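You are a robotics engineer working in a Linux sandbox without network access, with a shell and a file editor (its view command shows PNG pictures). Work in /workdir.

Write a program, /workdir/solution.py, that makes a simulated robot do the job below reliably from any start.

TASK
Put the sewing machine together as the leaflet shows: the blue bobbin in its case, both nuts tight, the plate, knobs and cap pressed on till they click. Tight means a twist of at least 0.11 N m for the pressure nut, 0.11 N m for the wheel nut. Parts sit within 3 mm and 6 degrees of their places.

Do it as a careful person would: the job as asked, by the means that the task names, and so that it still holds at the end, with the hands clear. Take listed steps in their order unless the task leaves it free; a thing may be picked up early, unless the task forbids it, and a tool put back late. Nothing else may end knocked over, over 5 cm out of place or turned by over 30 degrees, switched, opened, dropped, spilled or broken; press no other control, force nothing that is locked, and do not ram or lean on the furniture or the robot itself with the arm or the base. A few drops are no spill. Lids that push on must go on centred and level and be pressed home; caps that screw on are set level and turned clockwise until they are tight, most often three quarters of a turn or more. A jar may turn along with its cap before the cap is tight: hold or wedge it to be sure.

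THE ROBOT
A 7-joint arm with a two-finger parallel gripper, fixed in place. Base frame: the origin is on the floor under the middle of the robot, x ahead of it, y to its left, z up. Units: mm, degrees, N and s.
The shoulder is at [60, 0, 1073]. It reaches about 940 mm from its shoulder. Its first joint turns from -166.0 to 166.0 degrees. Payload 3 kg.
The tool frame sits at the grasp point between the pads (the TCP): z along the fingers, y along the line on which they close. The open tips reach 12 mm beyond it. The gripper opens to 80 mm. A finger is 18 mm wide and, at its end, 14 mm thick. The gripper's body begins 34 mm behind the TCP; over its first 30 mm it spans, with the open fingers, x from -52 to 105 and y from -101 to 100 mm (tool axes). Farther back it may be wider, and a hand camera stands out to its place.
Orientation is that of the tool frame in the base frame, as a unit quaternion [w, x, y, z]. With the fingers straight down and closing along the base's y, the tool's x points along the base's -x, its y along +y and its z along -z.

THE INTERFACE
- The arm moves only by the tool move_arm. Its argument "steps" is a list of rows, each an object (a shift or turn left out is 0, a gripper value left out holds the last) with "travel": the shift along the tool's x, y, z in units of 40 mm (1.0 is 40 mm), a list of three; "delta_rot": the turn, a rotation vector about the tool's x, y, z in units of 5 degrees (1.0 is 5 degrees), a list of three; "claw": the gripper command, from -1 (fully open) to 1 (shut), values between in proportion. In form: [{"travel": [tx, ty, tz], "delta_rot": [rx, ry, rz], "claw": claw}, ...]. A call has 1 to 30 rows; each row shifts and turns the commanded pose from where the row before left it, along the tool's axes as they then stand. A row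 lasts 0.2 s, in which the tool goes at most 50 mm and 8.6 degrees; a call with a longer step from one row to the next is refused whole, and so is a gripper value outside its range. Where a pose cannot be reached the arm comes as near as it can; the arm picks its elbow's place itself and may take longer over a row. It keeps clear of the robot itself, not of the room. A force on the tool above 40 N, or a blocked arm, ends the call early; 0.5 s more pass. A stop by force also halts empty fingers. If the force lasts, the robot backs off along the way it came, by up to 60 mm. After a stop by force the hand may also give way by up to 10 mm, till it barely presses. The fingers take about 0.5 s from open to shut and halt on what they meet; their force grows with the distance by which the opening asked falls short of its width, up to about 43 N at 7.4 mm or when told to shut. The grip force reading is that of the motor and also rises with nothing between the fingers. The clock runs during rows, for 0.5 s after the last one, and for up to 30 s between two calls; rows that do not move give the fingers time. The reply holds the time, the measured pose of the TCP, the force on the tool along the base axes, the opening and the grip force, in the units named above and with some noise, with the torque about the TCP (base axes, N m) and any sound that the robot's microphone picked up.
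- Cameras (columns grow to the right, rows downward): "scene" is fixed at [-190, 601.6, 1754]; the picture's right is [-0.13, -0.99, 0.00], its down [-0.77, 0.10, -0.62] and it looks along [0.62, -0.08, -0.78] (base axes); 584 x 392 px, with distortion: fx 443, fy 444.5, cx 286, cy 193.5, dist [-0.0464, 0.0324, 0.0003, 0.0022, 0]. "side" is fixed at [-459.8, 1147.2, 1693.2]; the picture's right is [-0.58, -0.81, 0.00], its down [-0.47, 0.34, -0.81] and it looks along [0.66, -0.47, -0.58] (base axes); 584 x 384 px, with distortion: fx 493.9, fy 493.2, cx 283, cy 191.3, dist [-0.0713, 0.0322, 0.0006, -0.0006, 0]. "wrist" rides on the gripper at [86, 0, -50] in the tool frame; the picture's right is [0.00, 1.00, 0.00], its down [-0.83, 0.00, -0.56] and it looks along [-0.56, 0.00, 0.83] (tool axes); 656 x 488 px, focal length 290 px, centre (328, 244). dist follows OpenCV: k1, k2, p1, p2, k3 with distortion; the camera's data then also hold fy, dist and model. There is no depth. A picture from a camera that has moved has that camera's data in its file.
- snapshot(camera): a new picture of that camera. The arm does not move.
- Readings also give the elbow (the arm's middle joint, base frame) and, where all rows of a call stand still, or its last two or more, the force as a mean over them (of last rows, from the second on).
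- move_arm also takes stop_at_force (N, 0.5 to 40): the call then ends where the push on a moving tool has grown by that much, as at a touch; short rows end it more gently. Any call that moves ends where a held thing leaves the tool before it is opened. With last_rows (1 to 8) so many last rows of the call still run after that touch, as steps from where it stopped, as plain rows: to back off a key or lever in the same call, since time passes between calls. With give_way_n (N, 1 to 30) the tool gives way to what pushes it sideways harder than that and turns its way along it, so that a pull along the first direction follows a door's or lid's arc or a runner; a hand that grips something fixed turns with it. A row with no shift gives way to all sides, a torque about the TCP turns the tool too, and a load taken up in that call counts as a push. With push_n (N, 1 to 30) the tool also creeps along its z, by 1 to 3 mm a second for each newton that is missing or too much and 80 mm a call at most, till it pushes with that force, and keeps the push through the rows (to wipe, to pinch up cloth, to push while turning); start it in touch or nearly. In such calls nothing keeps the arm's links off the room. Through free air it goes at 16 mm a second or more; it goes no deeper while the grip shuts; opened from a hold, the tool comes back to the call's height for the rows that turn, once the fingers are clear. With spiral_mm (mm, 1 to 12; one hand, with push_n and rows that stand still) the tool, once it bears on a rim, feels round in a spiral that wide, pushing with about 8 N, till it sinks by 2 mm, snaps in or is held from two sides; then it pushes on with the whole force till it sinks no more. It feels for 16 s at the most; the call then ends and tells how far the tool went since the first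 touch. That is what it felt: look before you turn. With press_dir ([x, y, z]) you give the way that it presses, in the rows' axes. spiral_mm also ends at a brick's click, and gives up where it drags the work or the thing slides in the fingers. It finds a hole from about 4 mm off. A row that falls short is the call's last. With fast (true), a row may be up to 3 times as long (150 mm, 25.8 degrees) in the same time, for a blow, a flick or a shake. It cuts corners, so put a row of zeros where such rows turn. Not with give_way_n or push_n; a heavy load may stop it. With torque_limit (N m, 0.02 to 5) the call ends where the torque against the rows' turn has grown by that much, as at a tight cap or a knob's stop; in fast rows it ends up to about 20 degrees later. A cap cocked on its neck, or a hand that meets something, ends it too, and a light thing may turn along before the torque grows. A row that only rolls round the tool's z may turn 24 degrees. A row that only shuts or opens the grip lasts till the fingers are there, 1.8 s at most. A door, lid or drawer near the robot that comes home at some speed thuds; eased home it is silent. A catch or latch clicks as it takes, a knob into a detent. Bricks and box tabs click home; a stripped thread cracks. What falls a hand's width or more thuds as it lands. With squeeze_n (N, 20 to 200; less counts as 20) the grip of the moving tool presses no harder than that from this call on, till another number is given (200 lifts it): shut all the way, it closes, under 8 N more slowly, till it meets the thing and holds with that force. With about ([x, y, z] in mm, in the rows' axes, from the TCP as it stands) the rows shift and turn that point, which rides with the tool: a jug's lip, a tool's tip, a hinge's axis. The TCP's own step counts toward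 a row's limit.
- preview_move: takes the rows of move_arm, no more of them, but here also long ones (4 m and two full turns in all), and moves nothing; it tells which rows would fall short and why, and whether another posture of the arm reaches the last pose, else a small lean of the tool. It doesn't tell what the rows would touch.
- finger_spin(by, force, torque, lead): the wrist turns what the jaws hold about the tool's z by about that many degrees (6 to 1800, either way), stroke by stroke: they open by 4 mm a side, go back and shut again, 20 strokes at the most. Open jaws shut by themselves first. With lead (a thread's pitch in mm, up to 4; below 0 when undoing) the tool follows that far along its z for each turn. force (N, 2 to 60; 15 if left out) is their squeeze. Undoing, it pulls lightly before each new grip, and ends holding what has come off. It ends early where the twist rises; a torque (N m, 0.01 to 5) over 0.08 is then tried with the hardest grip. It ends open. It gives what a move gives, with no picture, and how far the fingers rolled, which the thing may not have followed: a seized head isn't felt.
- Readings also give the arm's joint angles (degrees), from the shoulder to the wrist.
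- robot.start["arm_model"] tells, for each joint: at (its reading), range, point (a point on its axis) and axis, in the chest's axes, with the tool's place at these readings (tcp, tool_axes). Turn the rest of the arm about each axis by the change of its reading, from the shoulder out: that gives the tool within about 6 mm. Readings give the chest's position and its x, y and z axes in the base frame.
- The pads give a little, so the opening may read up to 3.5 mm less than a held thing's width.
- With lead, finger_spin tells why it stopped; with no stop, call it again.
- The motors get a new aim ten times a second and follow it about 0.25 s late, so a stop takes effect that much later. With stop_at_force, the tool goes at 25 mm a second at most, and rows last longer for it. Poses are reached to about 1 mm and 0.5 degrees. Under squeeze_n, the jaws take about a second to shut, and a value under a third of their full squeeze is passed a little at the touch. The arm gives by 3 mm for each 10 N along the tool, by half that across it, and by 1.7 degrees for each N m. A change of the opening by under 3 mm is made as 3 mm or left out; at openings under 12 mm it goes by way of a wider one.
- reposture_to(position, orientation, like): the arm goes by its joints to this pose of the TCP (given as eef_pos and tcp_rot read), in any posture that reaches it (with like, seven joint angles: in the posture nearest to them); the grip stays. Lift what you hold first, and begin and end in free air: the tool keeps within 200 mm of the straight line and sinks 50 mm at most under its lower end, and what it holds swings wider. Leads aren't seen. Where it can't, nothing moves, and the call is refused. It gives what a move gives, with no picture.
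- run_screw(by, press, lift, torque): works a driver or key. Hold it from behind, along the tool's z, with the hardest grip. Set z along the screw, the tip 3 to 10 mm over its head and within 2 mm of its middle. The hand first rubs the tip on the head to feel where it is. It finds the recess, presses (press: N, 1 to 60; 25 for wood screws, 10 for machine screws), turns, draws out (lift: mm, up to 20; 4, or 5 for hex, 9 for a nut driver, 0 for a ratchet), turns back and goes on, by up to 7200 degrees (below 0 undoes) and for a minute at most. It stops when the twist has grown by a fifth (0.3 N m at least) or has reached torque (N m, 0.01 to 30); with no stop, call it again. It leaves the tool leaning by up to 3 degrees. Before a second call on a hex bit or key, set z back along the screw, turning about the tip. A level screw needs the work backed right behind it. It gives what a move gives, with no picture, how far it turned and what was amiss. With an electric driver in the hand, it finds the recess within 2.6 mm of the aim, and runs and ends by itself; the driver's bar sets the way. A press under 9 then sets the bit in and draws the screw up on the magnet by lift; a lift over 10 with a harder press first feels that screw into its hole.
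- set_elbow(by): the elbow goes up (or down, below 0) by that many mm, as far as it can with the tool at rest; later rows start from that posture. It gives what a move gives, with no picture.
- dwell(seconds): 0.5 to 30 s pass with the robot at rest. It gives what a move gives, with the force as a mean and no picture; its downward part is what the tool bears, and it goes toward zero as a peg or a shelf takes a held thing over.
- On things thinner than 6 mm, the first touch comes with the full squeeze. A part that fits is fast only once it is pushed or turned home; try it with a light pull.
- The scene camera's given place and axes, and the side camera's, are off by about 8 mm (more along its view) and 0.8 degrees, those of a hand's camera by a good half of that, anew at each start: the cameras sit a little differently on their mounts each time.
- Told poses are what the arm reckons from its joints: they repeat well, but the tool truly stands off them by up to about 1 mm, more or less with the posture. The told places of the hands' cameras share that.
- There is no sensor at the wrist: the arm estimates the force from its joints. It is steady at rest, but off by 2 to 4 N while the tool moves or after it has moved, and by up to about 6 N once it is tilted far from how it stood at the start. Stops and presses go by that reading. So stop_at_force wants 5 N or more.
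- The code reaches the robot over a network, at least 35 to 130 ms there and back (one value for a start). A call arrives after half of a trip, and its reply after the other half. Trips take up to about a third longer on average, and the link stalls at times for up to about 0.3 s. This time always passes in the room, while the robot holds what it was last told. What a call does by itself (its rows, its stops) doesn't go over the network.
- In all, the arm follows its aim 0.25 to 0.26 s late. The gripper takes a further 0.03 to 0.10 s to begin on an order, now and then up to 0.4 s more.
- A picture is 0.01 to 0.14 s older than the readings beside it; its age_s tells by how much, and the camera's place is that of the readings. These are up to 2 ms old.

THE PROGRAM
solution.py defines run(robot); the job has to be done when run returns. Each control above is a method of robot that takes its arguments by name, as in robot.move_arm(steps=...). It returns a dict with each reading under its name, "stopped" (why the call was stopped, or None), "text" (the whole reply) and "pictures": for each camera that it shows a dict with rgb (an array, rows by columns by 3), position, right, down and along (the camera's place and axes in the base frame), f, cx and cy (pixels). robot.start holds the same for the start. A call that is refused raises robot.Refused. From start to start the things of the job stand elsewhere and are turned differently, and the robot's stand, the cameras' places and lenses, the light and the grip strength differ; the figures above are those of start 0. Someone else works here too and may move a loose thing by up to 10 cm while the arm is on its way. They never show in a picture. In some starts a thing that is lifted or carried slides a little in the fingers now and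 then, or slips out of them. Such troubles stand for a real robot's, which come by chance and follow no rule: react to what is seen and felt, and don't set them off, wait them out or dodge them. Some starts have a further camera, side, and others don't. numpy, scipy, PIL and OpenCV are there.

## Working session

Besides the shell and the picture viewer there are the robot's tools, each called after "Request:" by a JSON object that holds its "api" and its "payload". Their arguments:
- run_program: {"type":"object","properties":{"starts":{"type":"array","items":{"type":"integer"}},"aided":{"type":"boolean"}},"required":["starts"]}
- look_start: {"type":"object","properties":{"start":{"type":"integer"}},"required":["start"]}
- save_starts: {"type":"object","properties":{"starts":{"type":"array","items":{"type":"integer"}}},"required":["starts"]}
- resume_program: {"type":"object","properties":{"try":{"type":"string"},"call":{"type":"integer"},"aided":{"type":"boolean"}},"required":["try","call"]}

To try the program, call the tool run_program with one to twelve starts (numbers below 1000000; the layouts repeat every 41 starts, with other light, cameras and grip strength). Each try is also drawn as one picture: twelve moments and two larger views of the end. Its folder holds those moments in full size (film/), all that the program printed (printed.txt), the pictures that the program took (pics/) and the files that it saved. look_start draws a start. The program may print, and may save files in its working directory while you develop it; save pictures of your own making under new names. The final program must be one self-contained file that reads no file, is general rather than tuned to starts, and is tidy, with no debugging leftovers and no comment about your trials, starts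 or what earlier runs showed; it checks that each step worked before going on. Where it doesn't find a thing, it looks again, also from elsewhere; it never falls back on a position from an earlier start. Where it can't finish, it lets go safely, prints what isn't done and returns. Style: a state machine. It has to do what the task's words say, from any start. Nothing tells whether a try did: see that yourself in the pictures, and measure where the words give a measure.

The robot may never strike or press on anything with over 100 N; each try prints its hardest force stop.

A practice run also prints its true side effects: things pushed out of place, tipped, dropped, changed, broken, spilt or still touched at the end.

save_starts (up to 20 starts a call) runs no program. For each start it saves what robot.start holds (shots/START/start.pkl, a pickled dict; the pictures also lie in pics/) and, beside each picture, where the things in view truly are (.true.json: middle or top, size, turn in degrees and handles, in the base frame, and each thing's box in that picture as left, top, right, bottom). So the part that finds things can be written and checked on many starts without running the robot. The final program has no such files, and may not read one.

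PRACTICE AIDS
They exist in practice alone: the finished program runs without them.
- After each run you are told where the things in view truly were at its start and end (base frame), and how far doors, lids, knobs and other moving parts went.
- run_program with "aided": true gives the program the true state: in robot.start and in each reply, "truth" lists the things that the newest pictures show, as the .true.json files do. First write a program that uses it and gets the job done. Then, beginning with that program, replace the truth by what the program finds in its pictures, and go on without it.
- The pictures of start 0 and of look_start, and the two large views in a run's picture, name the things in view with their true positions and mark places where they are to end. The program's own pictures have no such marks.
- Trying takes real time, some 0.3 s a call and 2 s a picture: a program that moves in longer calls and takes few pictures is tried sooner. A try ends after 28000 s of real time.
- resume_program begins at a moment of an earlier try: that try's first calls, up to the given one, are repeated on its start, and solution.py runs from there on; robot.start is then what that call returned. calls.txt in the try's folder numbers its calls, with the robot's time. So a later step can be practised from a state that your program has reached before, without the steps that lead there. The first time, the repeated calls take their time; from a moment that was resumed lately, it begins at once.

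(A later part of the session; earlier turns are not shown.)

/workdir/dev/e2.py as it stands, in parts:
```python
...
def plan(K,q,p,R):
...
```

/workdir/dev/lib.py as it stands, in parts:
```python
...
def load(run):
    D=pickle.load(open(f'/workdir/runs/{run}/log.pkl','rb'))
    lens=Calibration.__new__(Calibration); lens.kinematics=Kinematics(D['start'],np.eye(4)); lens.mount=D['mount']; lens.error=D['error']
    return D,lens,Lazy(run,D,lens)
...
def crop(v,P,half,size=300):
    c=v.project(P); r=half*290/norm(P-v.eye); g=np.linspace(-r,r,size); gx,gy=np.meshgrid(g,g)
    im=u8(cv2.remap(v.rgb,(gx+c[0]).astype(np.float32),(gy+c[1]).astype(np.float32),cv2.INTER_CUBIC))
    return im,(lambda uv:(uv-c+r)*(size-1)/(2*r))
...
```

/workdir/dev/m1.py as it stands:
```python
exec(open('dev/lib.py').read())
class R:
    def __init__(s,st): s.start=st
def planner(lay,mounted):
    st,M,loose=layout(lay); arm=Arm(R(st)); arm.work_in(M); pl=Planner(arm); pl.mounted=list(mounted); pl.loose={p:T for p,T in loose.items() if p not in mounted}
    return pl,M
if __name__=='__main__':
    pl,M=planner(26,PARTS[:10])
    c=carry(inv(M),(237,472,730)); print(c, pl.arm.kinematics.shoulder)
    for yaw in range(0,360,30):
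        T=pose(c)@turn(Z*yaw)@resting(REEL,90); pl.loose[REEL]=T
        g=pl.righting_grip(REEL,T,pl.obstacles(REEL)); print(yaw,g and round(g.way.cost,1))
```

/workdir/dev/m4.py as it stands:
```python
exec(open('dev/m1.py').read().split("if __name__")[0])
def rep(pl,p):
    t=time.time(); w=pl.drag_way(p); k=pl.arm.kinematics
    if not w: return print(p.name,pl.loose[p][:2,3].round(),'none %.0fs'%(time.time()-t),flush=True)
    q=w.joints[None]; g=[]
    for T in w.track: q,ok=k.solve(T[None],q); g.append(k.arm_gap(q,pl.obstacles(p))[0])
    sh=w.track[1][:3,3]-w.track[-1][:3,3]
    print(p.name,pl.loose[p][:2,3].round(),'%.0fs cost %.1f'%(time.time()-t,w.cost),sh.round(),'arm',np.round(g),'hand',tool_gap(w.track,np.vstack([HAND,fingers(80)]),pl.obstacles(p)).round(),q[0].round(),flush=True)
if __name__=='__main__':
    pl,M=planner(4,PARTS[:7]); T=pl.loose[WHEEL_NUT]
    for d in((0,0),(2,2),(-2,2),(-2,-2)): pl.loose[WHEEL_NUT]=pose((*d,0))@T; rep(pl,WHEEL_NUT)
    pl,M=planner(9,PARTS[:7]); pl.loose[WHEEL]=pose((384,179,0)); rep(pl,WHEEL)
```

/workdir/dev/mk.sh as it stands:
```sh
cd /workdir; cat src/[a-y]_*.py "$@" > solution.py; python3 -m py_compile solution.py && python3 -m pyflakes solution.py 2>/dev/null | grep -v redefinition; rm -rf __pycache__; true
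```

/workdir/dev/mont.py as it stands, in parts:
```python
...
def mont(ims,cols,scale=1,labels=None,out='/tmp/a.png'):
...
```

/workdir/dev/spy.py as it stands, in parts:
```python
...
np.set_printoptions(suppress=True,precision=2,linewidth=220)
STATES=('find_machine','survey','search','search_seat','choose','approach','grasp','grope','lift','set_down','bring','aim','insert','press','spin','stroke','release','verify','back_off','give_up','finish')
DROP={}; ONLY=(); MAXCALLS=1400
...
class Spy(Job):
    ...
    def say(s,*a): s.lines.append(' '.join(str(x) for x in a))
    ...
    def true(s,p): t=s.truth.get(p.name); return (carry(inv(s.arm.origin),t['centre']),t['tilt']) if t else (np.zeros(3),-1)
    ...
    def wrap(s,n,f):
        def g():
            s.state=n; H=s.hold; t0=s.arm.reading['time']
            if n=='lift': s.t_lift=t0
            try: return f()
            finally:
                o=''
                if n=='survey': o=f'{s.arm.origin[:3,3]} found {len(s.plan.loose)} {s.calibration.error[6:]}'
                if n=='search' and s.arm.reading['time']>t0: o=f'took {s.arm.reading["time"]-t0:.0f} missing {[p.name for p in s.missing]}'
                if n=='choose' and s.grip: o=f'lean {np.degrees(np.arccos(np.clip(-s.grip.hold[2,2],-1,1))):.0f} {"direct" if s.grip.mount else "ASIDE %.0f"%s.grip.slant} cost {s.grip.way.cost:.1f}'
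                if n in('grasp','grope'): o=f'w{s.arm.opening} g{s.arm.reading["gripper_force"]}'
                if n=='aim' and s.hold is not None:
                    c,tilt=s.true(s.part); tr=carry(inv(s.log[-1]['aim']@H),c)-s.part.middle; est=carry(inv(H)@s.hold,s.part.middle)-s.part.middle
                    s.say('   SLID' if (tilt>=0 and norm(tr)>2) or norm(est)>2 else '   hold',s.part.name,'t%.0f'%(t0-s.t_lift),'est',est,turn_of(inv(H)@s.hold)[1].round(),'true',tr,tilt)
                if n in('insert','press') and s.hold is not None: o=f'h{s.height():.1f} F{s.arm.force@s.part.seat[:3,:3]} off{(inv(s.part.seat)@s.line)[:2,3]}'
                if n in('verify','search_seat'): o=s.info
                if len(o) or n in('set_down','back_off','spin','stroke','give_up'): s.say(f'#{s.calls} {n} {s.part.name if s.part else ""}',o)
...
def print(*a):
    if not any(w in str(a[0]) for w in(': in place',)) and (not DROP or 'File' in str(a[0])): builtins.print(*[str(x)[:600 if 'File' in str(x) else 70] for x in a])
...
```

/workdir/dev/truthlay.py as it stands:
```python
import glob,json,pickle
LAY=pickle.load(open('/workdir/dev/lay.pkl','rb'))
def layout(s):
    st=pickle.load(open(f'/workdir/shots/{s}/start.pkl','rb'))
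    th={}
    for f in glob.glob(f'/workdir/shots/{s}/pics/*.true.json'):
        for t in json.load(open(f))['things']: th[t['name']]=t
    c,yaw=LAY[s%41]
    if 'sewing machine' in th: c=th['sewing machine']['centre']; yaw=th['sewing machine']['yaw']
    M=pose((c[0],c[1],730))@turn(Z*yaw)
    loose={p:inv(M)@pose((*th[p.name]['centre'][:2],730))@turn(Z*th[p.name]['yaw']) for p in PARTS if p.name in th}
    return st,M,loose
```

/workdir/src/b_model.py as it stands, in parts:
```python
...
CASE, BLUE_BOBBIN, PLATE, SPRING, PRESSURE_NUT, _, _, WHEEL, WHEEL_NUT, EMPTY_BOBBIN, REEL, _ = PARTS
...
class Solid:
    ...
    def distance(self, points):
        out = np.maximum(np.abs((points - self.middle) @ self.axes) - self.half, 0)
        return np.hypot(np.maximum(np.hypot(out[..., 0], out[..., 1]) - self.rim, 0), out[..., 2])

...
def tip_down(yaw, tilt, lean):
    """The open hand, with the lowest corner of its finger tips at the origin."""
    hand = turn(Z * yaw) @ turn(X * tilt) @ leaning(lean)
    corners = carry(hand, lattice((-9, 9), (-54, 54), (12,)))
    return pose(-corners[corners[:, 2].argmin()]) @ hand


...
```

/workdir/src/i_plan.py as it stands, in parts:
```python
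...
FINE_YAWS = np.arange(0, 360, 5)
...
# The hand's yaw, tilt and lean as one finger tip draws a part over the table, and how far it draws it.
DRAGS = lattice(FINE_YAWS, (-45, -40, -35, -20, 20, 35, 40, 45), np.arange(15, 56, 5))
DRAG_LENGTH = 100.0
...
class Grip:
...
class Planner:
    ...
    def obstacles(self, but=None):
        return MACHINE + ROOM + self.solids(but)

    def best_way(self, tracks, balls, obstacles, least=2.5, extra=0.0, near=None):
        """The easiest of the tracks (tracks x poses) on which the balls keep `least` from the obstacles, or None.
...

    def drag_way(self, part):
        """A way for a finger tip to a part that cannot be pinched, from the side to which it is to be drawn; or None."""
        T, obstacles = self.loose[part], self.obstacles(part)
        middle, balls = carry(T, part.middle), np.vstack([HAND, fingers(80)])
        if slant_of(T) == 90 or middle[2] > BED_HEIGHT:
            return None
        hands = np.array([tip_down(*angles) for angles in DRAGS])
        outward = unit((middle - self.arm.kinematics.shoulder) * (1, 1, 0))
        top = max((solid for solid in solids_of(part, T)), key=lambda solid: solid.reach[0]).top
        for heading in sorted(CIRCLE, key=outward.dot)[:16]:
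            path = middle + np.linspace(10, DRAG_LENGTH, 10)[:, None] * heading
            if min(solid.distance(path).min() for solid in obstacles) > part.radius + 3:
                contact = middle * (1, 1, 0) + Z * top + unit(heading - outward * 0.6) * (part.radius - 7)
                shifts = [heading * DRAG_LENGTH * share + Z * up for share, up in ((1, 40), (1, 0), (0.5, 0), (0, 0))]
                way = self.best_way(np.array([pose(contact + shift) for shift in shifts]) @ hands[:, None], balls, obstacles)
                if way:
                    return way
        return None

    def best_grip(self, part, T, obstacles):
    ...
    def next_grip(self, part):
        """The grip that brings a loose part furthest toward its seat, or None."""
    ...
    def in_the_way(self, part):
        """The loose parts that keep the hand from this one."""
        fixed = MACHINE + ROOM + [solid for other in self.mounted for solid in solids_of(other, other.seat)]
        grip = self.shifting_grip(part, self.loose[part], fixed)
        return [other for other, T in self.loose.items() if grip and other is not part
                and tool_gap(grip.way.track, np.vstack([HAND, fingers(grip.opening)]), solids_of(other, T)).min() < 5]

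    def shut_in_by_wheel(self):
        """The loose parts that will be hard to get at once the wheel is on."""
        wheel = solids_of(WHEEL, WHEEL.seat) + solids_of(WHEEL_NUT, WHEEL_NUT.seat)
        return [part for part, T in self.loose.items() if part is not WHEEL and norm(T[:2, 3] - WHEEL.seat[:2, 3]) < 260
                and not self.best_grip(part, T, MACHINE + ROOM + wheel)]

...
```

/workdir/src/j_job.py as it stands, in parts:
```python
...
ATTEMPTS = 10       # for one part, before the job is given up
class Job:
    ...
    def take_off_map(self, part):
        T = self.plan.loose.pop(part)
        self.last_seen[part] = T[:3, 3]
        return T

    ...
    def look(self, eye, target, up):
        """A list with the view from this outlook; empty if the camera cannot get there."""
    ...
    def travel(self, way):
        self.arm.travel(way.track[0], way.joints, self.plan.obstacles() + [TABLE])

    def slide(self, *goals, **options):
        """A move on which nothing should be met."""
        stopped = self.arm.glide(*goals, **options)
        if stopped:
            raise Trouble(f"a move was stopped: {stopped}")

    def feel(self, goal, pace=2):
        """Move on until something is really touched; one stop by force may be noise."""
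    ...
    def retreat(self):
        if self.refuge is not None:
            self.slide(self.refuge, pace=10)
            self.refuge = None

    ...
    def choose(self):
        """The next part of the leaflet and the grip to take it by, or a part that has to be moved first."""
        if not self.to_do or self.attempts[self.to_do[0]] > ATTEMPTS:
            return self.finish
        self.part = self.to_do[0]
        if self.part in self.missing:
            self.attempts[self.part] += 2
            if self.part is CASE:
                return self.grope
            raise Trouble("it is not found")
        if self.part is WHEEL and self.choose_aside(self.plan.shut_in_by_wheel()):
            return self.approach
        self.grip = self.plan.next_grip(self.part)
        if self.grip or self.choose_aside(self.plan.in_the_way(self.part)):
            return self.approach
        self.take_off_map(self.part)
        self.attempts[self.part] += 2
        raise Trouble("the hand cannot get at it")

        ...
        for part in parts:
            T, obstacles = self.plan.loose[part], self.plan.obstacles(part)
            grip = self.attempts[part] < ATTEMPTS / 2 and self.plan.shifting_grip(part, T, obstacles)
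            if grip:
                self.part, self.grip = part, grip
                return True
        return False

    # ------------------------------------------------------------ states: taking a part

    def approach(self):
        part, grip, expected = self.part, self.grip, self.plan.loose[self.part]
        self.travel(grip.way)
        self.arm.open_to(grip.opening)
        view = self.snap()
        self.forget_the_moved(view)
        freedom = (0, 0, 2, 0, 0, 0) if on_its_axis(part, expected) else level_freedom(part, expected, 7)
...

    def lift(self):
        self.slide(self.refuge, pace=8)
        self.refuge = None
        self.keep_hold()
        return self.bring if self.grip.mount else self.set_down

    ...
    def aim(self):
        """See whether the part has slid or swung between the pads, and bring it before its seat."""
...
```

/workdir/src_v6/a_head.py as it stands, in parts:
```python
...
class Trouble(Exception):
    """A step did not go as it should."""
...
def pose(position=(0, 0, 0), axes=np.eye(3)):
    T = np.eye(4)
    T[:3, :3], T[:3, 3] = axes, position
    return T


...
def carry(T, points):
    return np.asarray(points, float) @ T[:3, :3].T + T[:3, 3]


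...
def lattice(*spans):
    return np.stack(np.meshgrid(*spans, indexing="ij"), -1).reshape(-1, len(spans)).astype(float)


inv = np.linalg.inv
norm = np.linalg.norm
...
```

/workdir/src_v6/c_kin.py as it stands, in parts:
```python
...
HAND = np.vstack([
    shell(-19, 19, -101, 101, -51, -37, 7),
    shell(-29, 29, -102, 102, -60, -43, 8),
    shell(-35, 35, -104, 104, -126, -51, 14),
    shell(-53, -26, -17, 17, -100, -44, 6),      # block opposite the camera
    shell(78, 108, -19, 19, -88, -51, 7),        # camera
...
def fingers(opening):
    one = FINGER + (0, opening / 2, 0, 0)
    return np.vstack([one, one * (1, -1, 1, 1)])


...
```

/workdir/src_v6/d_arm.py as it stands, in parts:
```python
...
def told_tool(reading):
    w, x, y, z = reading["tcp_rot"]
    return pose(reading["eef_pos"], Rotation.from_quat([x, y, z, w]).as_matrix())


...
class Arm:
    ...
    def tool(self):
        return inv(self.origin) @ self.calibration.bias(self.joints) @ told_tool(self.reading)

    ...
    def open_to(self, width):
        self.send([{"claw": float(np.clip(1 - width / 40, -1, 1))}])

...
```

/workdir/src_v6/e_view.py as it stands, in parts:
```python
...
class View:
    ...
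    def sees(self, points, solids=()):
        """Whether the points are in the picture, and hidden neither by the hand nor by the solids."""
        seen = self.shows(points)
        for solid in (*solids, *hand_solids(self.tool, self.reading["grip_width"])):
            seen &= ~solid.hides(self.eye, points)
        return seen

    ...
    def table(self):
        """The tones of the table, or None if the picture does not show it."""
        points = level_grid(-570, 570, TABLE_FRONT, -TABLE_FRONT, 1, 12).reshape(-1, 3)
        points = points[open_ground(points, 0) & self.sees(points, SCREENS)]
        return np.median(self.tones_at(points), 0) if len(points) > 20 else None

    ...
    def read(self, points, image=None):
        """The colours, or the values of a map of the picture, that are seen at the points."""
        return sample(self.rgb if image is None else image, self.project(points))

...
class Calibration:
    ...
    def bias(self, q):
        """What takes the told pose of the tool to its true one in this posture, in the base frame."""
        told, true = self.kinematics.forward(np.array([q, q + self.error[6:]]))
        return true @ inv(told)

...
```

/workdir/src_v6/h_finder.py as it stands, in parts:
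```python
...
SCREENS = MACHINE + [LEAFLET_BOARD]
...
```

```bash
cd /workdir; for o in "0.6) * (part.radius - 5)" "0.3) * (part.radius - 5)" "0.0) * (part.radius - 5)" "0.3) * (part.radius - 6)"; do cp src/i_plan.py /tmp/i.bak; python3 - "$o" <<'E'
import sys,re
p='src/i_plan.py'; s=open(p).read()
s=re.sub(r'outward \* [\d.]+\) \* \(part.radius - \d\)','outward * '+sys.argv[1],s); open(p,'w').write(s)
E
echo $o; timeout 140 python3 dev/m4.py | head -4; done
```

```text
0.6) dev pics runs shots solution.py src src_v1 src_v2 src_v3 src_v4 src_v5 src_v6 start0 (part.radius - 5)
wheel nut [178. 150.] 3s cost 12.2 [ 87. -50.   0.] arm [60. 60. 57. 19.] hand [17. 39. 19.  5.] [ 17.  81.  -2.  38.  66.  81. 114.]
wheel nut [180. 152.] none 9s
wheel nut [176. 152.] none 8s
wheel nut [176. 148.] 3s cost 11.9 [ 87. -50.   0.] arm [60. 60. 56. 17.] hand [15. 38. 16.  4.] [ 17.  79.  -1.  42.  65.  80. 113.]
0.3) dev pics runs shots solution.py src src_v1 src_v2 src_v3 src_v4 src_v5 src_v6 start0 (part.radius - 5)
wheel nut [178. 150.] none 8s
wheel nut [180. 152.] 4s cost 8.9 [ 87. -50.   0.] arm [60. 60. 59. 21.] hand [21. 36. 23.  4.] [ 13.  79.   7.  43.  60.  77. 107.]
wheel nut [176. 152.] none 8s
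wheel nut [176. 148.] 3s cost 12.1 [ 87. -50.   0.] arm [60. 60. 57. 19.] hand [17. 39. 19.  5.] [ 16.  80.   2.  39.  62.  80. 114.]
0.0) dev pics runs shots solution.py src src_v1 src_v2 src_v3 src_v4 src_v5 src_v6 start0 (part.radius - 5)
wheel nut [178. 150.] 3s cost 9.0 [ 87. -50.   0.] arm [60. 60. 59. 21.] hand [21. 36. 23.  3.] [ 14.  79.   7.  42.  60.  77. 107.]
wheel nut [180. 152.] 2s cost 8.8 [ 71. -71.   0.] arm [60. 60. 55. 21.] hand [ 4. 27. 12.  4.] [ 13.  79.   7.  43.  59.  77. 107.]
wheel nut [176. 152.] none 8s
wheel nut [176. 148.] none 8s
0.3) dev pics runs shots solution.py src src_v1 src_v2 src_v3 src_v4 src_v5 src_v6 start0 (part.radius - 6)
wheel nut [178. 150.] none 7s
wheel nut [180. 152.] 4s cost 9.3 [ 87. -50.   0.] arm [60. 60. 58. 21.] hand [21. 36. 23.  3.] [ 14.  79.   7.  42.  59.  77. 107.]
wheel nut [176. 152.] none 8s
wheel nut [176. 148.] 3s cost 12.3 [ 87. -50.   0.] arm [60. 60. 57. 18.] hand [16. 38. 18.  5.] [ 17.  81.  -2.  39.  66.  81. 114.]Traceback (most recent call last):
  File "/workdir/dev/m4.py", line 12, in <module>
    pl,M=planner(9,PARTS[:7]); pl.loose[WHEEL]=pose((384,179,0)); rep(pl,WHEEL)
                                                                  ~~~^^^^^^^^^^
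  File "/workdir/dev/m4.py", line 8, in rep
    print(p.name,pl.loose[p][:2,3].round(),'%.0fs cost %.1f'%(time.time()-t,w.cost),sh.round(),'arm',np.round(g),'hand',tool_gap(w.track,np.vstack([HAND,fingers(80)]),pl.obstacles(p)).round(),q[0].round(),flush=True)
    ~~~~~^^^^^^^^^^^^^^^^^^^^^^^^^^^^^^^^^^^^^^^^^^^^^^^^^^^^^^^^^^^^^^^^^^^^^^^^^^^^^^^^^^^^^^^^^^^^^^^^^^^^^^^^^^^^^^^^^^^^^^^^^^^^^^^^^^^^^^^^^^^^^^^^^^^^^^^^^^^^^^^^^^^^^^^^^^^^^^^^^^^^^^^^^^^^^^^^^^^^^^^^^^^^^^^
BrokenPipeError: [Errno 32] Broken pipe
Exception ignored on flushing sys.stdout:
BrokenPipeError: [Errno 32] Broken pipe
Traceback (most recent call last):
  File "/workdir/dev/m4.py", line 12, in <module>
    pl,M=planner(9,PARTS[:7]); pl.loose[WHEEL]=pose((384,179,0)); rep(pl,WHEEL)
                                                                  ~~~^^^^^^^^^^
  File "/workdir/dev/m4.py", line 8, in rep
    print(p.name,pl.loose[p][:2,3].round(),'%.0fs cost %.1f'%(time.time()-t,w.cost),sh.round(),'arm',np.round(g),'hand',tool_gap(w.track,np.vstack([HAND,fingers(80)]),pl.obstacles(p)).round(),q[0].round(),flush=True)
    ~~~~~^^^^^^^^^^^^^^^^^^^^^^^^^^^^^^^^^^^^^^^^^^^^^^^^^^^^^^^^^^^^^^^^^^^^^^^^^^^^^^^^^^^^^^^^^^^^^^^^^^^^^^^^^^^^^^^^^^^^^^^^^^^^^^^^^^^^^^^^^^^^^^^^^^^^^^^^^^^^^^^^^^^^^^^^^^^^^^^^^^^^^^^^^^^^^^^^^^^^^^^^^^^^^^^
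BrokenPipeError: [Errno 32] Broken pipe
Exception ignored on flushing sys.stdout:
BrokenPipeError: [Errno 32] Broken pipe
Traceback (most recent call last):
  File "/workdir/dev/m4.py", line 12, in <module>
    pl,M=planner(9,PARTS[:7]); pl.loose[WHEEL]=pose((384,179,0)); rep(pl,WHEEL)
                                                                  ~~~^^^^^^^^^^
  File "/workdir/dev/m4.py", line 8, in rep
    print(p.name,pl.loose[p][:2,3].round(),'%.0fs cost %.1f'%(time.time()-t,w.cost),sh.round(),'arm',np.round(g),'hand',tool_gap(w.track,np.vstack([HAND,fingers(80)]),pl.obstacles(p)).round(),q[0].round(),flush=True)
    ~~~~~^^^^^^^^^^^^^^^^^^^^^^^^^^^^^^^^^^^^^^^^^^^^^^^^^^^^^^^^^^^^^^^^^^^^^^^^^^^^^^^^^^^^^^^^^^^^^^^^^^^^^^^^^^^^^^^^^^^^^^^^^^^^^^^^^^^^^^^^^^^^^^^^^^^^^^^^^^^^^^^^^^^^^^^^^^^^^^^^^^^^^^^^^^^^^^^^^^^^^^^^^^^^^^^
BrokenPipeError: [Errno 32] Broken pipe
Exception ignored on flushing sys.stdout:
BrokenPipeError: [Errno 32] Broken pipe
Traceback (most recent call last):
  File "/workdir/dev/m4.py", line 12, in <module>
    pl,M=planner(9,PARTS[:7]); pl.loose[WHEEL]=pose((384,179,0)); rep(pl,WHEEL)
                                                                  ~~~^^^^^^^^^^
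  File "/workdir/dev/m4.py", line 8, in rep
    print(p.name,pl.loose[p][:2,3].round(),'%.0fs cost %.1f'%(time.time()-t,w.cost),sh.round(),'arm',np.round(g),'hand',tool_gap(w.track,np.vstack([HAND,fingers(80)]),pl.obstacles(p)).round(),q[0].round(),flush=True)
    ~~~~~^^^^^^^^^^^^^^^^^^^^^^^^^^^^^^^^^^^^^^^^^^^^^^^^^^^^^^^^^^^^^^^^^^^^^^^^^^^^^^^^^^^^^^^^^^^^^^^^^^^^^^^^^^^^^^^^^^^^^^^^^^^^^^^^^^^^^^^^^^^^^^^^^^^^^^^^^^^^^^^^^^^^^^^^^^^^^^^^^^^^^^^^^^^^^^^^^^^^^^^^^^^^^^^
BrokenPipeError: [Errno 32] Broken pipe
Exception ignored on flushing sys.stdout:
BrokenPipeError: [Errno 32] Broken pipe
```

```bash
cd /workdir; python3 - <<'E'
import re
p='src/i_plan.py'; s=open(p).read()
s=re.sub(r'outward \* .*\(part.radius - \d\)','outward * 0.4) * (part.radius - 5)',s)
s=s.replace("DRAGS = lattice(FINE_YAWS, (-45, -40, -35, -20, 20, 35, 40, 45), np.arange(15, 56, 5))","DRAGS = lattice(np.arange(0, 360, 2.5), (-44, -41, -38, -35, -20, 20, 35, 38, 41, 44), (15, 30, 45, 48, 51, 54, 57))")
open(p,'w').write(s)
p='src/j_job.py'; s=open(p).read()
a=s.index("        if self.part is WHEEL and self.choose_aside"); b=s.index("    # ------------------------------------------------------------ states: taking a part")
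s=s[:a]+'''        aside = self.part is WHEEL and self.choose_aside(self.plan.shut_in_by_wheel())
        if aside:
            return aside
        self.grip = self.plan.next_grip(self.part)
        state = self.approach if self.grip else self.choose_aside([*self.plan.in_the_way(self.part), self.part])
        if state:
            return state
        self.take_off_map(self.part)
        self.attempts[self.part] += 2
        raise Trouble("the hand cannot get at it")

    def choose_aside(self, parts):
        """The state that moves the first of the parts that can be taken, or else drawn, to a better place; or None."""
        parts = [part for part in parts if self.attempts[part] < ATTEMPTS / 2]
        for (find_grip, state), part in product(((self.plan.shifting_grip, self.approach),
                                                 (self.plan.dragging_grip, self.drag)), parts):
            grip = find_grip(part, self.plan.loose[part], self.plan.obstacles(part))
            if grip:
                self.part, self.grip = part, grip
                return state
        return None

'''+s[b:]
s=s.replace('''    def lift(self):''','''    def drag(self):
        """Press one finger tip on the part and draw it over the table."""
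        self.attempts[self.part] += 1
        self.arm.open_to(self.grip.opening)
        self.travel(self.grip.way)
        self.refuge, end, _, start = self.grip.way.track
        self.take_off_map(self.part)
        self.slide(pose(Z * 8) @ end, pose(Z * 8) @ start, pace=6)
        self.feel(pose(Z * -6) @ start)
        self.slide(end @ inv(start) @ self.arm.aim, pace=4)
        self.retreat()
        return self.search

    def lift(self):''')
open(p,'w').write(s)
p='src/i_plan.py'; s=open(p).read()
s=s.replace("def drag_way(self, part):","def dragging_grip(self, part, T, obstacles):").replace("""        T, obstacles = self.loose[part], self.obstacles(part)
        middle, balls""","""        middle, balls""").replace("""                if way:
                    return way
        return None""","""                if way:
                    return Grip(way, None, 0, 80)
        return None""")
open(p,'w').write(s)
E
sed -i 's/w=pl.drag_way(p);/w=pl.dragging_grip(p,pl.loose[p],pl.obstacles(p)); w=w and w.way;/' dev/m4.py; sed -i "s/'grope',/'grope','drag',/" dev/spy.py; timeout 500 python3 dev/m4.py 2>&1 | cut -c1-200
cat > dev/only.py <<'E'
ONLY=('hand wheel','wheel nut'); MAXCALLS=200
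E
sh dev/mk.sh dev/spy.py dev/only.py
```

```text
wheel nut [178. 150.] 5s cost 9.3 [ 87. -50.   0.] arm [60. 60. 59. 21.] hand [19. 36. 20.  3.] [ 14.  80.   7.  42.  59.  78. 108.]
wheel nut [180. 152.] 3s cost 13.3 [ 71. -71.   0.] arm [60. 60. 56. 21.] hand [ 8. 25.  9.  3.] [ 12.  87.  12.  28.  49.  83. 110.]
wheel nut [176. 152.] 5s cost 10.0 [ 87. -50.   0.] arm [60. 60. 57. 19.] hand [18. 35. 19.  3.] [ 14.  80.   7.  41.  59.  78. 109.]
wheel nut [176. 148.] 5s cost 11.6 [ 87. -50.   0.] arm [60. 60. 56. 14.] hand [15. 37. 18.  3.] [ 21.  78. -10.  44.  75.  81. 110.]
hand wheel [384. 179.] 2s cost 1.6 [-26. -97.   0.] arm [60. 50. 60. 47.] hand [33. 38. 48. 58.] [-26.  80.  11.  44.  72.  31.  99.]
```

Request:
{"api": "run_program", "payload": {"starts": [4], "aided": true}}

```text
start 4: the program ran to its end; ended at 45 s after 32 calls; force stops 0; side effects: none; picture: runs/044_start4/film.png
truly, at the start (base frame, mm): bobbin case middle [361.0, 628.0, 738.0], turned -174.0 degrees; wound bobbin middle [318.0, 764.0, 736.0], turned -93.0 degrees; presser spring middle [318.0, 361.0, 740.0], turned -171.0 degrees; hand wheel middle [798.0, 69.0, 748.0], turned 139.0 degrees; thread reel middle [452.0, 225.0, 752.0], turned -82.0 degrees; empty bobbin middle [234.0, 390.0, 736.0], turned -113.0 degrees; cover plate middle [179.0, 601.0, 738.0], turned 44.0 degrees; pressure nut middle [228.0, 521.0, 737.0], turned -88.0 degrees; tension knob middle [525.0, 146.0, 740.0], turned -56.0 degrees; stitch knob middle [413.0, 318.0, 741.0], turned 11.0 degrees; wheel nut middle [776.0, 390.0, 738.0], turned 99.0 degrees; reel cap middle [671.0, 180.0, 737.0], turned 51.0 degrees
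truly, at the end (base frame, mm): bobbin case middle [361.0, 628.0, 738.0], turned -174.0 degrees; wound bobbin middle [318.0, 764.0, 736.0], turned -93.0 degrees; presser spring middle [318.0, 361.0, 740.0], turned -171.0 degrees; hand wheel middle [798.0, 69.0, 748.0], turned 139.0 degrees; thread reel middle [452.0, 225.0, 752.0], turned -82.0 degrees; empty bobbin middle [234.0, 390.0, 736.0], turned -113.0 degrees; cover plate middle [179.0, 601.0, 738.0], turned 44.0 degrees; pressure nut middle [228.0, 521.0, 737.0], turned -88.0 degrees; tension knob middle [525.0, 146.0, 740.0], turned -56.0 degrees; stitch knob middle [413.0, 318.0, 741.0], turned 11.0 degrees; wheel nut middle [776.0, 390.0, 738.0], turned 99.0 degrees; reel cap middle [671.0, 180.0, 737.0], turned 51.0 degrees; sewing machine middle [544.0, 410.0, 872.0], turned -45.0 degrees
ip.hold[2,2],-1,1))):.0f} {"direct" if s.grip.mount else "ASIDE %.0f"%
rss 359 cpu 41
```

```bash
cd /workdir; sed -i "s/if n=='choose' and s.grip: o=/if n=='choose' and s.grip and s.grip.hold is not None: o=/" dev/spy.py; sh dev/mk.sh dev/spy.py dev/only.py; cat runs/044_start4/spy.txt
```

```text
#32 survey  [545.25 409.05 730.18] found 12 [-0.   -0.   -0.02  0.02 -0.03  0.    0.  ]
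```

Request:
{"api": "run_program", "payload": {"starts": [4], "aided": true}}

```text
start 4: the program ran to its end; ended at 528 s after 175 calls; force stops 0; side effects: none; picture: runs/045_start4/film.png
truly, at the start (base frame, mm): bobbin case middle [361.0, 628.0, 738.0], turned -174.0 degrees; wound bobbin middle [318.0, 764.0, 736.0], turned -93.0 degrees; presser spring middle [318.0, 361.0, 740.0], turned -171.0 degrees; hand wheel middle [798.0, 69.0, 748.0], turned 139.0 degrees; thread reel middle [452.0, 225.0, 752.0], turned -82.0 degrees; empty bobbin middle [234.0, 390.0, 736.0], turned -113.0 degrees; cover plate middle [179.0, 601.0, 738.0], turned 44.0 degrees; pressure nut middle [228.0, 521.0, 737.0], turned -88.0 degrees; tension knob middle [525.0, 146.0, 740.0], turned -56.0 degrees; stitch knob middle [413.0, 318.0, 741.0], turned 11.0 degrees; wheel nut middle [776.0, 390.0, 738.0], turned 99.0 degrees; reel cap middle [671.0, 180.0, 737.0], turned 51.0 degrees
truly, at the end (base frame, mm): bobbin case middle [361.0, 628.0, 738.0], turned -174.0 degrees; wound bobbin middle [318.0, 764.0, 736.0], turned -93.0 degrees; presser spring middle [318.0, 361.0, 740.0], turned -171.0 degrees; hand wheel middle [672.0, 283.0, 930.0], turned -135.0 degrees; thread reel middle [452.0, 225.0, 752.0], turned -82.0 degrees; empty bobbin middle [234.0, 390.0, 736.0], turned -113.0 degrees; cover plate middle [179.0, 601.0, 738.0], turned 44.0 degrees; pressure nut middle [228.0, 521.0, 737.0], turned -88.0 degrees; tension knob middle [525.0, 146.0, 740.0], turned -56.0 degrees; stitch knob middle [413.0, 318.0, 741.0], turned 11.0 degrees; wheel nut middle [783.0, 394.0, 738.0], turned 97.0 degrees; reel cap middle [671.0, 180.0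, 737.0], turned 51.0 degrees; sewing machine middle [544.0, 410.0, 872.0], turned -45.0 degrees
wheel nut: the hand cannot get at it
wheel nut: the hand cannot get at it
wheel nut: the hand cannot get at it
wheel nut: the hand cannot get at it
Not done: wheel nut
rss 358 cpu 317
```

```bash
cd /workdir; cat runs/045_start4/spy.txt | cut -c1-200; cat > dev/m5.py <<'E'
exec(open('dev/lib.py').read())
D,lens,V=load(sys.argv[1]); O=D['origin']
for c,st,p,n,kw,rows,d in D['trace']:
    if st=='drag':
        T=inv(O)@lens.bias(np.array(d['joint angles']))@told_tool(d); C=carry(T,lattice((-9,9),(-54,54),(12,)))
        print(c,n,rows,kw.get('stop_at_force',''),C[C[:,2].argmin()].round(1),(np.array(d['ft_force'])@O[:3,:3]).round(1),np.round(d['joint angles']),(d['stopped'] or '')[:30])
E
python3 dev/m5.py 045_start4
```

```text
#32 survey  [545.23 409.3  730.39] found 12 [-0.    0.    0.    0.01 -0.02  0.01 -0.02]
   !moved wheel nut [177. 149.   8.] -> [179. 157.   8.] tilt 0 in search
      suspect wheel nut 2 v r15 0.56 [178. 157.   8.] 0 true [179. 157.   8.] 0
      suspect wheel nut 1 v r3 0.51 [242. -64.   8.] 0 true [179. 157.   8.] 0
      EXAMINED wheel nut 2 v r15 0.50 [178. 157.   8.] 0 true [179. 157.   8.] 0
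#61 search wheel nut took 42 missing []
#61 choose hand wheel lean 30 direct cost 1.1
#72 grasp hand wheel w33.3 g31.0
   SLID hand wheel t11 est [-0.  0.  0.] 0.0 true [ 2.63 -1.24 -2.5 ] 89
#85 insert hand wheel h1.5 F[-7.8  -0.71  0.14] off[ 0. -0.]
#98 verify hand wheel [-0.54 -0.46 -0.3 ] 0.63 2v true [-0.39 -0.27 -0.36] 90
   TROUBLE choose the hand cannot get at it 225.2 
#98 back_off wheel nut 
#98 search_seat wheel nut [-0.54 -0.46 -0.3 ] 0.63 2v true [-0.39 -0.27 -0.36] 90
      suspect wheel nut 2 v r15 0.59 [178. 158.   8.] 0 true [179. 157.   8.] 0
      suspect wheel nut 1 v r11 0.28 [-378.   97.    8.] 0 true [179. 157.   8.] 0
      suspect wheel nut 1 v r7 0.45 [-236.   67.   16.] 90 true [179. 157.   8.] 0
      suspect wheel nut 1 v r7 0.31 [-564.  107.    8.] 0 true [179. 157.   8.] 0
      EXAMINED wheel nut 2 v r15 0.59 [178. 157.   8.] 0 true [179. 157.   8.] 0
#118 search wheel nut took 80 missing []
   TROUBLE choose the hand cannot get at it 305.4 
#118 back_off wheel nut 
#118 search_seat wheel nut [-0.54 -0.46 -0.3 ] 0.63 2v true [-0.39 -0.27 -0.36] 90
      suspect wheel nut 3 v r14 0.55 [177. 157.   8.] 0 true [179. 157.   8.] 0
      suspect wheel nut 1 v r11 0.25 [-398.   85.    8.] 180 true [179. 157.   8.] 0
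      suspect wheel nut 1 v r6 0.48 [-221.   88.    8.] 0 true [179. 157.   8.] 0
      suspect wheel nut 1 v r3 0.54 [244. -63.   8.] 0 true [179. 157.   8.] 0
      EXAMINED wheel nut 2 v r14 0.59 [178. 157.   8.] 0 true [179. 157.   8.] 0
#140 search wheel nut took 78 missing []
   TROUBLE choose the hand cannot get at it 383.2 
#140 back_off wheel nut 
#140 search_seat wheel nut [-0.54 -0.46 -0.3 ] 0.63 2v true [-0.39 -0.27 -0.36] 90
      suspect wheel nut 2 v r14 0.56 [177. 157.   8.] 0 true [179. 157.   8.] 0
      suspect wheel nut 1 v r11 0.25 [-397.   86.    8.] 180 true [179. 157.   8.] 0
      suspect wheel nut 1 v r4 0.23 [218. -88.  16.] 90 true [179. 157.   8.] 0
      EXAMINED wheel nut 2 v r14 0.59 [179. 157.   8.] 0 true [179. 157.   8.] 0
#157 search wheel nut took 67 missing []
   TROUBLE choose the hand cannot get at it 450.2 
#157 back_off wheel nut 
#157 search_seat wheel nut [-0.54 -0.46 -0.3 ] 0.63 2v true [-0.39 -0.27 -0.36] 90
      suspect wheel nut 1 v r17 0.60 [179. 158.   8.] 0 true [179. 157.   8.] 0
      suspect wheel nut 1 v r11 0.28 [-379.   88.    8.] 0 true [179. 157.   8.] 0
      suspect wheel nut 1 v r7 0.43 [-236.   67.   16.] 90 true [179. 157.   8.] 0
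      suspect wheel nut 1 v r6 0.27 [219. -77.  16.] 90 true [179. 157.   8.] 0
      suspect wheel nut 1 v r6 0.24 [ 190. -116.   16.] 90 true [179. 157.   8.] 0
      suspect wheel nut 1 v r5 0.24 [-575.  -75.   16.] 90 true [179. 157.   8.] 0
      suspect wheel nut 1 v r5 0.28 [-575.  -58.   16.] 90 true [179. 157.   8.] 0
      suspect wheel nut 1 v r5 0.27 [-573.  -58.   16.] 90 true [179. 157.   8.] 0
      suspect wheel nut 1 v r4 0.24 [-565.   68.    8.] 0 true [179. 157.   8.] 0
      suspect wheel nut 1 v r4 0.25 [257. -65.  16.] 90 true [179. 157.   8.] 0
      suspect wheel nut 1 v r4 0.32 [215. -88.  16.] 90 true [179. 157.   8.] 0
      EXAMINED wheel nut 2 v r17 0.57 [179. 157.   8.] 0 true [179. 157.   8.] 0
#171 search wheel nut took 71 missing []
33 move_arm 1  [  75.2 -115.1  264.1] [-2.3  1.2 -1.2] [ 31.   3.   6. 123.  -2.  62.  -7.] 
34 reposture_to 0  [131.8 -94.8 377.8] [-0.6  1.1 -0.7] [22. 18. -1. 86. 24. 91. 42.] 
35 reposture_to 0  [190.7  74.1 327.5] [-0.7  1.8 -1.4] [14. 37. -0. 69. 43. 92. 76.] 
36 reposture_to 0  [271.6  95.  249.5] [-2.5  0.4 -2.7] [  8.  56.  -2.  52.  62.  94. 110.] 
37 reposture_to 0  [270.7  90.5  57.2] [-2.4  0.7 -1. ] [  8.  75.   0.  43.  61.  88. 106.] 
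38 move_arm 23  [185.2 140.2  25.4] [-2.7 -0.4 -0.4] [ 15.  78.   3.  43.  62.  79. 108.] 
39 move_arm 7 8.0 [186.5 141.8  17. ] [-2.7  2.4  0.7] [ 15.  80.   3.  40.  62.  80. 108.] stopped in row 7: the force on
40 move_arm 3 8.0 [186.4 141.5  16.9] [-3.6  1.6  1.4] [ 15.  79.   4.  42.  62.  79. 107.] stopped in row 3: the force on
41 move_arm 25  [271.5  89.6  15.5] [-2.5 -0.4 -3.8] [  7.  84.   3.  32.  58.  88. 108.] 
42 move_arm 5  [272.   89.6  56.5] [-1.5  0.1 -1.8] [  7.  75.   2.  44.  59.  87. 107.] 
```

```bash
cd /workdir; sed -n 1,45p src/g_outline.py; cat > dev/m6.py <<'E'
exec(open('dev/lib.py').read())
D,lens,V=load('045_start4'); ims=[]
for v in V[:]:
    P=np.array([179,157,8.])
    if v.name.startswith('search') and v.sees(P[None],SCREENS)[0] and norm(v.eye-P)<300: ims.append(crop(v,P,28)[0])
D,lens,V=load('033_start37')
for v in V[:]:
    if v.name in('grasp wheel nut','aim wheel nut'): ims.append(crop(v,v.tool[:3,3],34)[0])
mont(ims[:2]+ims[-3:],5)
E
python3 dev/m6.py
```

```text
# ---------------------------------------------------------------- fitting a part's outline

# Circles as radius, height and the side from which they are seen; then the flank's radius and heights.
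RINGS = {
    "bobbin case": ([(17.2, 15.7, "all"), (12.8, 16, "all"), (17.4, 1.5, "near")], (17.5, 2, 15)),
    "wound bobbin": ([(10.5, 11.4, "all"), (3, 11.5, "all"), (9.8, 0.8, "near")], (9.8, 1, 8)),
    "presser spring": ([(6.4, 19.2, "far"), (6.4, 0.8, "near")], (6.4, 1, 19)),
    "pressure nut": ([(11.4, 13.1, "far"), (10.6, 14, "near"), (3.3, 13.3, "all"), (11.4, 1, "near")], (11.4, 1, 13)),
    "stitch knob": ([(18.8, 20.2, "all"), (17.2, 22, "all")], (18.8, 1, 20)),
    "tension knob": ([(13.8, 18.2, "all"), (12.2, 20, "all")], (13.8, 1, 18)),
    "hand wheel": ([(43, 14, "all"), (16.2, 35.5, "all"), (6.3, 35.5, "all")], (16.2, 16, 35)),
    "wheel nut": ([(15.8, 15.2, "all"), (14, 17, "all")], (15.8, 1, 15)),
    "empty bobbin": ([(10.5, 11.4, "all"), (3, 11.5, "all"), (10.5, 0.3, "near")], None),
    "thread reel": ([(15.5, 43.8, "all"), (3.3, 44, "all"), (14.4, 2, "near")], (14.4, 3, 38)),
    "reel cap": ([(12.9, 13.2, "all"), (11.2, 15, "all"), (12.9, 0.5, "near")], (12.9, 1, 13)),
}
# The circles of those parts whose underside looks different, with heights as when upside down.
UNDERSIDES = {
    "bobbin case": [(17.4, 16, "all"), (17.4, 0.5, "near")],
    "pressure nut": [(11.4, 14, "all"), (3.3, 14, "all"), (11.4, 1, "near")],
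    "stitch knob": [(18.8, 22, "all"), (4.3, 22, "all"), (18.8, 2, "near")],
    "tension knob": [(13.8, 20, "all"), (4.3, 20, "all"), (13.8, 2, "near")],
    "hand wheel": [(52, 33, "all"), (43, 34, "all"), (6.3, 36, "all")],
    "wheel nut": [(15.8, 17, "all"), (6.3, 17, "all"), (15.8, 2, "near")],
    "reel cap": [(12.9, 15, "all"), (3.3, 15, "all"), (12.9, 2, "near")],
}


def outline(part, eye):
    """Points on the edges that an eye sees of a part, and the edges' directions, all in the part's frame."""
    if part is PLATE:
        t = np.linspace(-0.85, 0.85, 14)
        runs = [(lattice(30 * t, (-28, 28), (2.5,)), X), (lattice((-30, 30), 28 * t, (2.5,)), Y),
                (lattice((-4.5, 4.5), 13 * t[::2], (16,)), Y), (lattice(4.5 * t[::4], (-13, 13), (16,)), X)]
    else:
        rings, flank = RINGS[part.name]
        if eye[2] < part.height / 2:
            rings = [(radius, part.height - z, side) for radius, z, side in UNDERSIDES.get(part.name, rings)]
        runs = []
        for radius, z, side in rings:
            angle = np.linspace(0, 2 * np.pi, int(20 + 2.5 * radius), endpoint=False)
            out = np.column_stack([np.cos(angle), np.sin(angle), 0 * angle])
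            facing = out @ eye - radius
```

View /tmp/a.png

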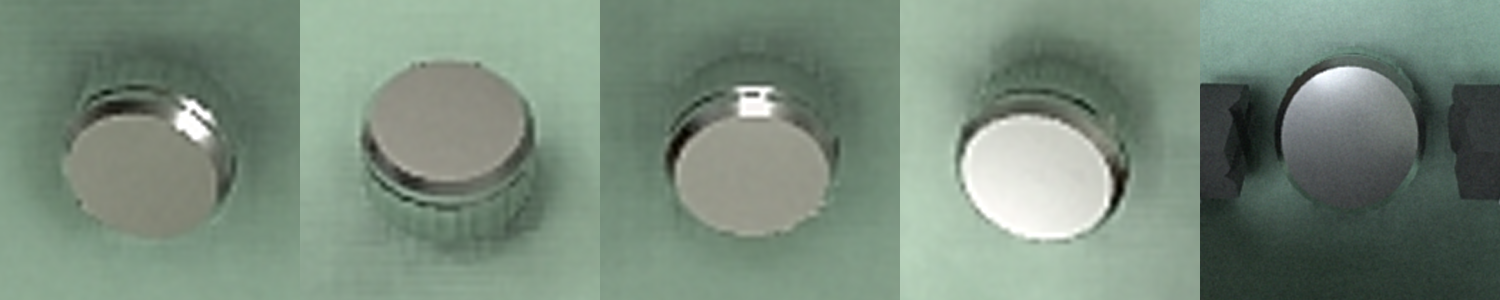

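```bash
cd /workdir; cat > dev/dragx.py <<'E'
def _choose(s):
    balls=np.vstack([HAND,fingers(80)]); hands=np.array([tip_down(*a) for a in lattice(np.arange(0,360,10),(41,),(51,))])
    for part,a,deep,sg in((WHEEL_NUT,0,0,1),(WHEEL_NUT,0,1,-1),(WHEEL_NUT,4,0,1),(WHEEL_NUT,7,0,-1),(WHEEL_NUT,10,0,1),(WHEEL,45,0,1),(WHEEL,45,1,1)):
        s.part=part; s.state='drag'; c,_=s.true(part)
        h=X*sg if part is WHEEL_NUT else -Y; top=17 if part is WHEEL_NUT else 16
        contact=c*(1,1,0)+Z*top+h*a; s.plan.loose[part]=pose(c*(1,1,0))
        sh=[h*40*k+Z*u for k,u in((1,40),(1,0),(0,40),(0,0))]
        way=s.plan.best_way(np.array([pose(contact+x) for x in sh])@hands[:,None],balls,s.plan.obstacles(part),extra=3*np.abs(hands[:,:3,2]@h+.7))
        if not way: s.say('no way'); continue
        s.arm.open_to(80); s.travel(way); up,end,over,start=way.track
        s.slide(over,pose(Z*6)@start,pace=8); s.feel(pose(Z*-6)@start); z=s.arm.aim[2,3]-start[2,3]; zt=s.arm.tool[2,3]-start[2,3]
        if deep: s.slide(pose(Z*-deep)@s.arm.aim)
        f0=s.arm.force; s.slide(end@inv(start)@s.arm.aim,pace=4); f1=s.arm.force; s.slide(up,pace=10)
        s.look(contact+(0,-120,260),contact,Y); c2,t=s.true(part)
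        s.say('RESULT',part.name,a,deep,'z %.1f %.1f'%(z,zt),f0,f1,'moved',(c2-c).round(1),t,'zdir',start[:3,2])
    return None
Spy.choose=_choose
E
sh dev/mk.sh dev/spy.py dev/dragx.py; python3 - <<'E'
exec(open('dev/m1.py').read().split("if __name__")[0])
for lay in range(41):
    pl,M=planner(lay,()); 
    if WHEEL_NUT not in pl.loose or WHEEL not in pl.loose: continue
    c=pl.loose[WHEEL_NUT][:3,3]+Z*8; w=pl.loose[WHEEL][:3,3]+Z*8
    r=min(s.distance(c+X*d) for s in pl.obstacles(WHEEL_NUT) for d in(0,40)); r2=min(s.distance(w-Y*80) for s in pl.obstacles(WHEEL))
    if r>55 and r2>60: print(lay,c.round(),round(r),w.round(),round(r2))
E
```

```text
1 [ 312. -135.    8.] 94 [418.   5.   8.] 105
2 [ 175. -166.    8.] 66 [ 359. -147.    8.] 178
3 [ 328. -194.    8.] 99 [376. 109.   8.] 158
6 [ 295. -111.    8.] 91 [315.  63.   8.] 79
7 [310. -24.   8.] 73 [ 375. -146.    8.] 133
8 [ 443. -206.    8.] 112 [381. -13.   8.] 112
9 [  -8. -191.    8.] 55 [338. 128.   8.] 133
10 [  79. -222.    8.] 67 [427.  14.   8.] 166
15 [ 373. -213.    8.] 163 [412.  28.   8.] 118
19 [369. -90.   8.] 115 [309.  66.   8.] 81
22 [ -48. -164.    8.] 56 [355.  37.   8.] 150
23 [ 361. -168.    8.] 117 [309.  97.   8.] 103
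24 [ 412. -177.    8.] 78 [310. -98.   8.] 77
25 [ 469. -106.    8.] 86 [370.  43.   8.] 104
26 [ 265. -124.    8.] 65 [354.  23.   8.] 96
37 [312.  13.   8.] 73 [ 389. -115.    8.] 159
39 [319. -75.   8.] 61 [398.  45.   8.] 73
```

Request:
{"api": "run_program", "payload": {"starts": [23], "aided": true}}

```text
start 23: the program ran to its end; ended at 212 s after 119 calls; force stops 0; side effects: none; picture: runs/046_start23/film.png
truly, at the start (base frame, mm): bobbin case middle [5.0, 715.0, 738.0], turned -84.0 degrees; wound bobbin middle [164.0, 833.0, 736.0], turned -132.0 degrees; presser spring middle [142.0, 775.0, 740.0], turned -70.0 degrees; hand wheel middle [690.0, 472.0, 748.0], turned -66.0 degrees; thread reel middle [521.0, 379.0, 752.0], turned 65.0 degrees; empty bobbin middle [135.0, 728.0, 736.0], turned 13.0 degrees; cover plate middle [58.0, 790.0, 738.0], turned 16.0 degrees; pressure nut middle [367.0, 392.0, 737.0], turned 175.0 degrees; tension knob middle [168.0, 579.0, 740.0], turned -69.0 degrees; stitch knob middle [313.0, 489.0, 741.0], turned -74.0 degrees; wheel nut middle [539.0, 248.0, 738.0], turned 149.0 degrees; reel cap middle [437.0, 342.0, 737.0], turned 14.0 degrees; sewing machine middle [403.0, 622.0, 872.0], turned -45.0 degrees
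truly, at the end (base frame, mm): bobbin case middle [5.0, 715.0, 738.0], turned -84.0 degrees; wound bobbin middle [164.0, 833.0, 736.0], turned -132.0 degrees; presser spring middle [142.0, 775.0, 740.0], turned -70.0 degrees; hand wheel middle [632.0, 422.0, 748.0], turned -59.0 degrees; thread reel middle [521.0, 379.0, 752.0], turned 65.0 degrees; empty bobbin middle [135.0, 728.0, 736.0], turned 13.0 degrees; cover plate middle [58.0, 790.0, 738.0], turned 16.0 degrees; pressure nut middle [367.0, 392.0, 737.0], turned 175.0 degrees; tension knob middle [168.0, 579.0, 740.0], turned -69.0 degrees; stitch knob middle [313.0, 489.0, 741.0], turned -74.0 degrees; wheel nut middle [552.0, 240.0, 738.0], turned 150.0 degrees; reel cap middle [437.0, 342.0, 737.0], turned 14.0 degrees; sewing machine middle [403.0, 622.0, 872.0], turned -45.0 degrees
rss 233 cpu 28
```

```bash
cd /workdir; grep -E 'RESULT|no way|TROUBLE' runs/046_start23/spy.txt
```

```text
RESULT wheel nut 0 0 z -0.7 -0.7 [-0.71 -0.99  2.9 ] [-2.05 -0.36  3.1 ] moved [37.5  0.7  0. ] 0 zdir [-0.54  0.69 -0.47]
RESULT wheel nut 0 1 z -0.5 -0.5 [-2.05 -0.36  3.6 ] [ 2.62 -0.21  4.  ] moved [-39.6   1.4   0. ] 0 zdir [ 0.87  0.12 -0.47]
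RESULT wheel nut 4 0 z -0.9 -0.9 [ 0.57 -0.14  2.8 ] [-0.64 -0.5   2.1 ] moved [41.  0.  0.] 0 zdir [-0.54  0.69 -0.47]
RESULT wheel nut 7 0 z -0.4 -0.5 [-0.49 -2.05  3.4 ] [ 2.55 -0.99  2.7 ] moved [-38.2   1.4   0. ] 0 zdir [ 0.87  0.12 -0.47]
RESULT wheel nut 10 0 z -0.6 -0.6 [-1.7  -0.43  3.4 ] [-1.41 -0.14 -1.  ] moved [14.1  0.   0. ] 0 zdir [-0.54  0.69 -0.47]
RESULT hand wheel 45 0 z -0.5 -0.5 [ 0.28 -0.71  2.  ] [0.42 3.54 2.9 ] moved [ -2.8 -38.2   0. ] 0 zdir [-0.54  0.69 -0.47]
RESULT hand wheel 45 1 z -1.0 -1.0 [ 0.99 -2.54  4.8 ] [1.2  2.62 3.2 ] moved [ -2.8 -38.2   0. ] 0 zdir [-0.54  0.69 -0.47]
```

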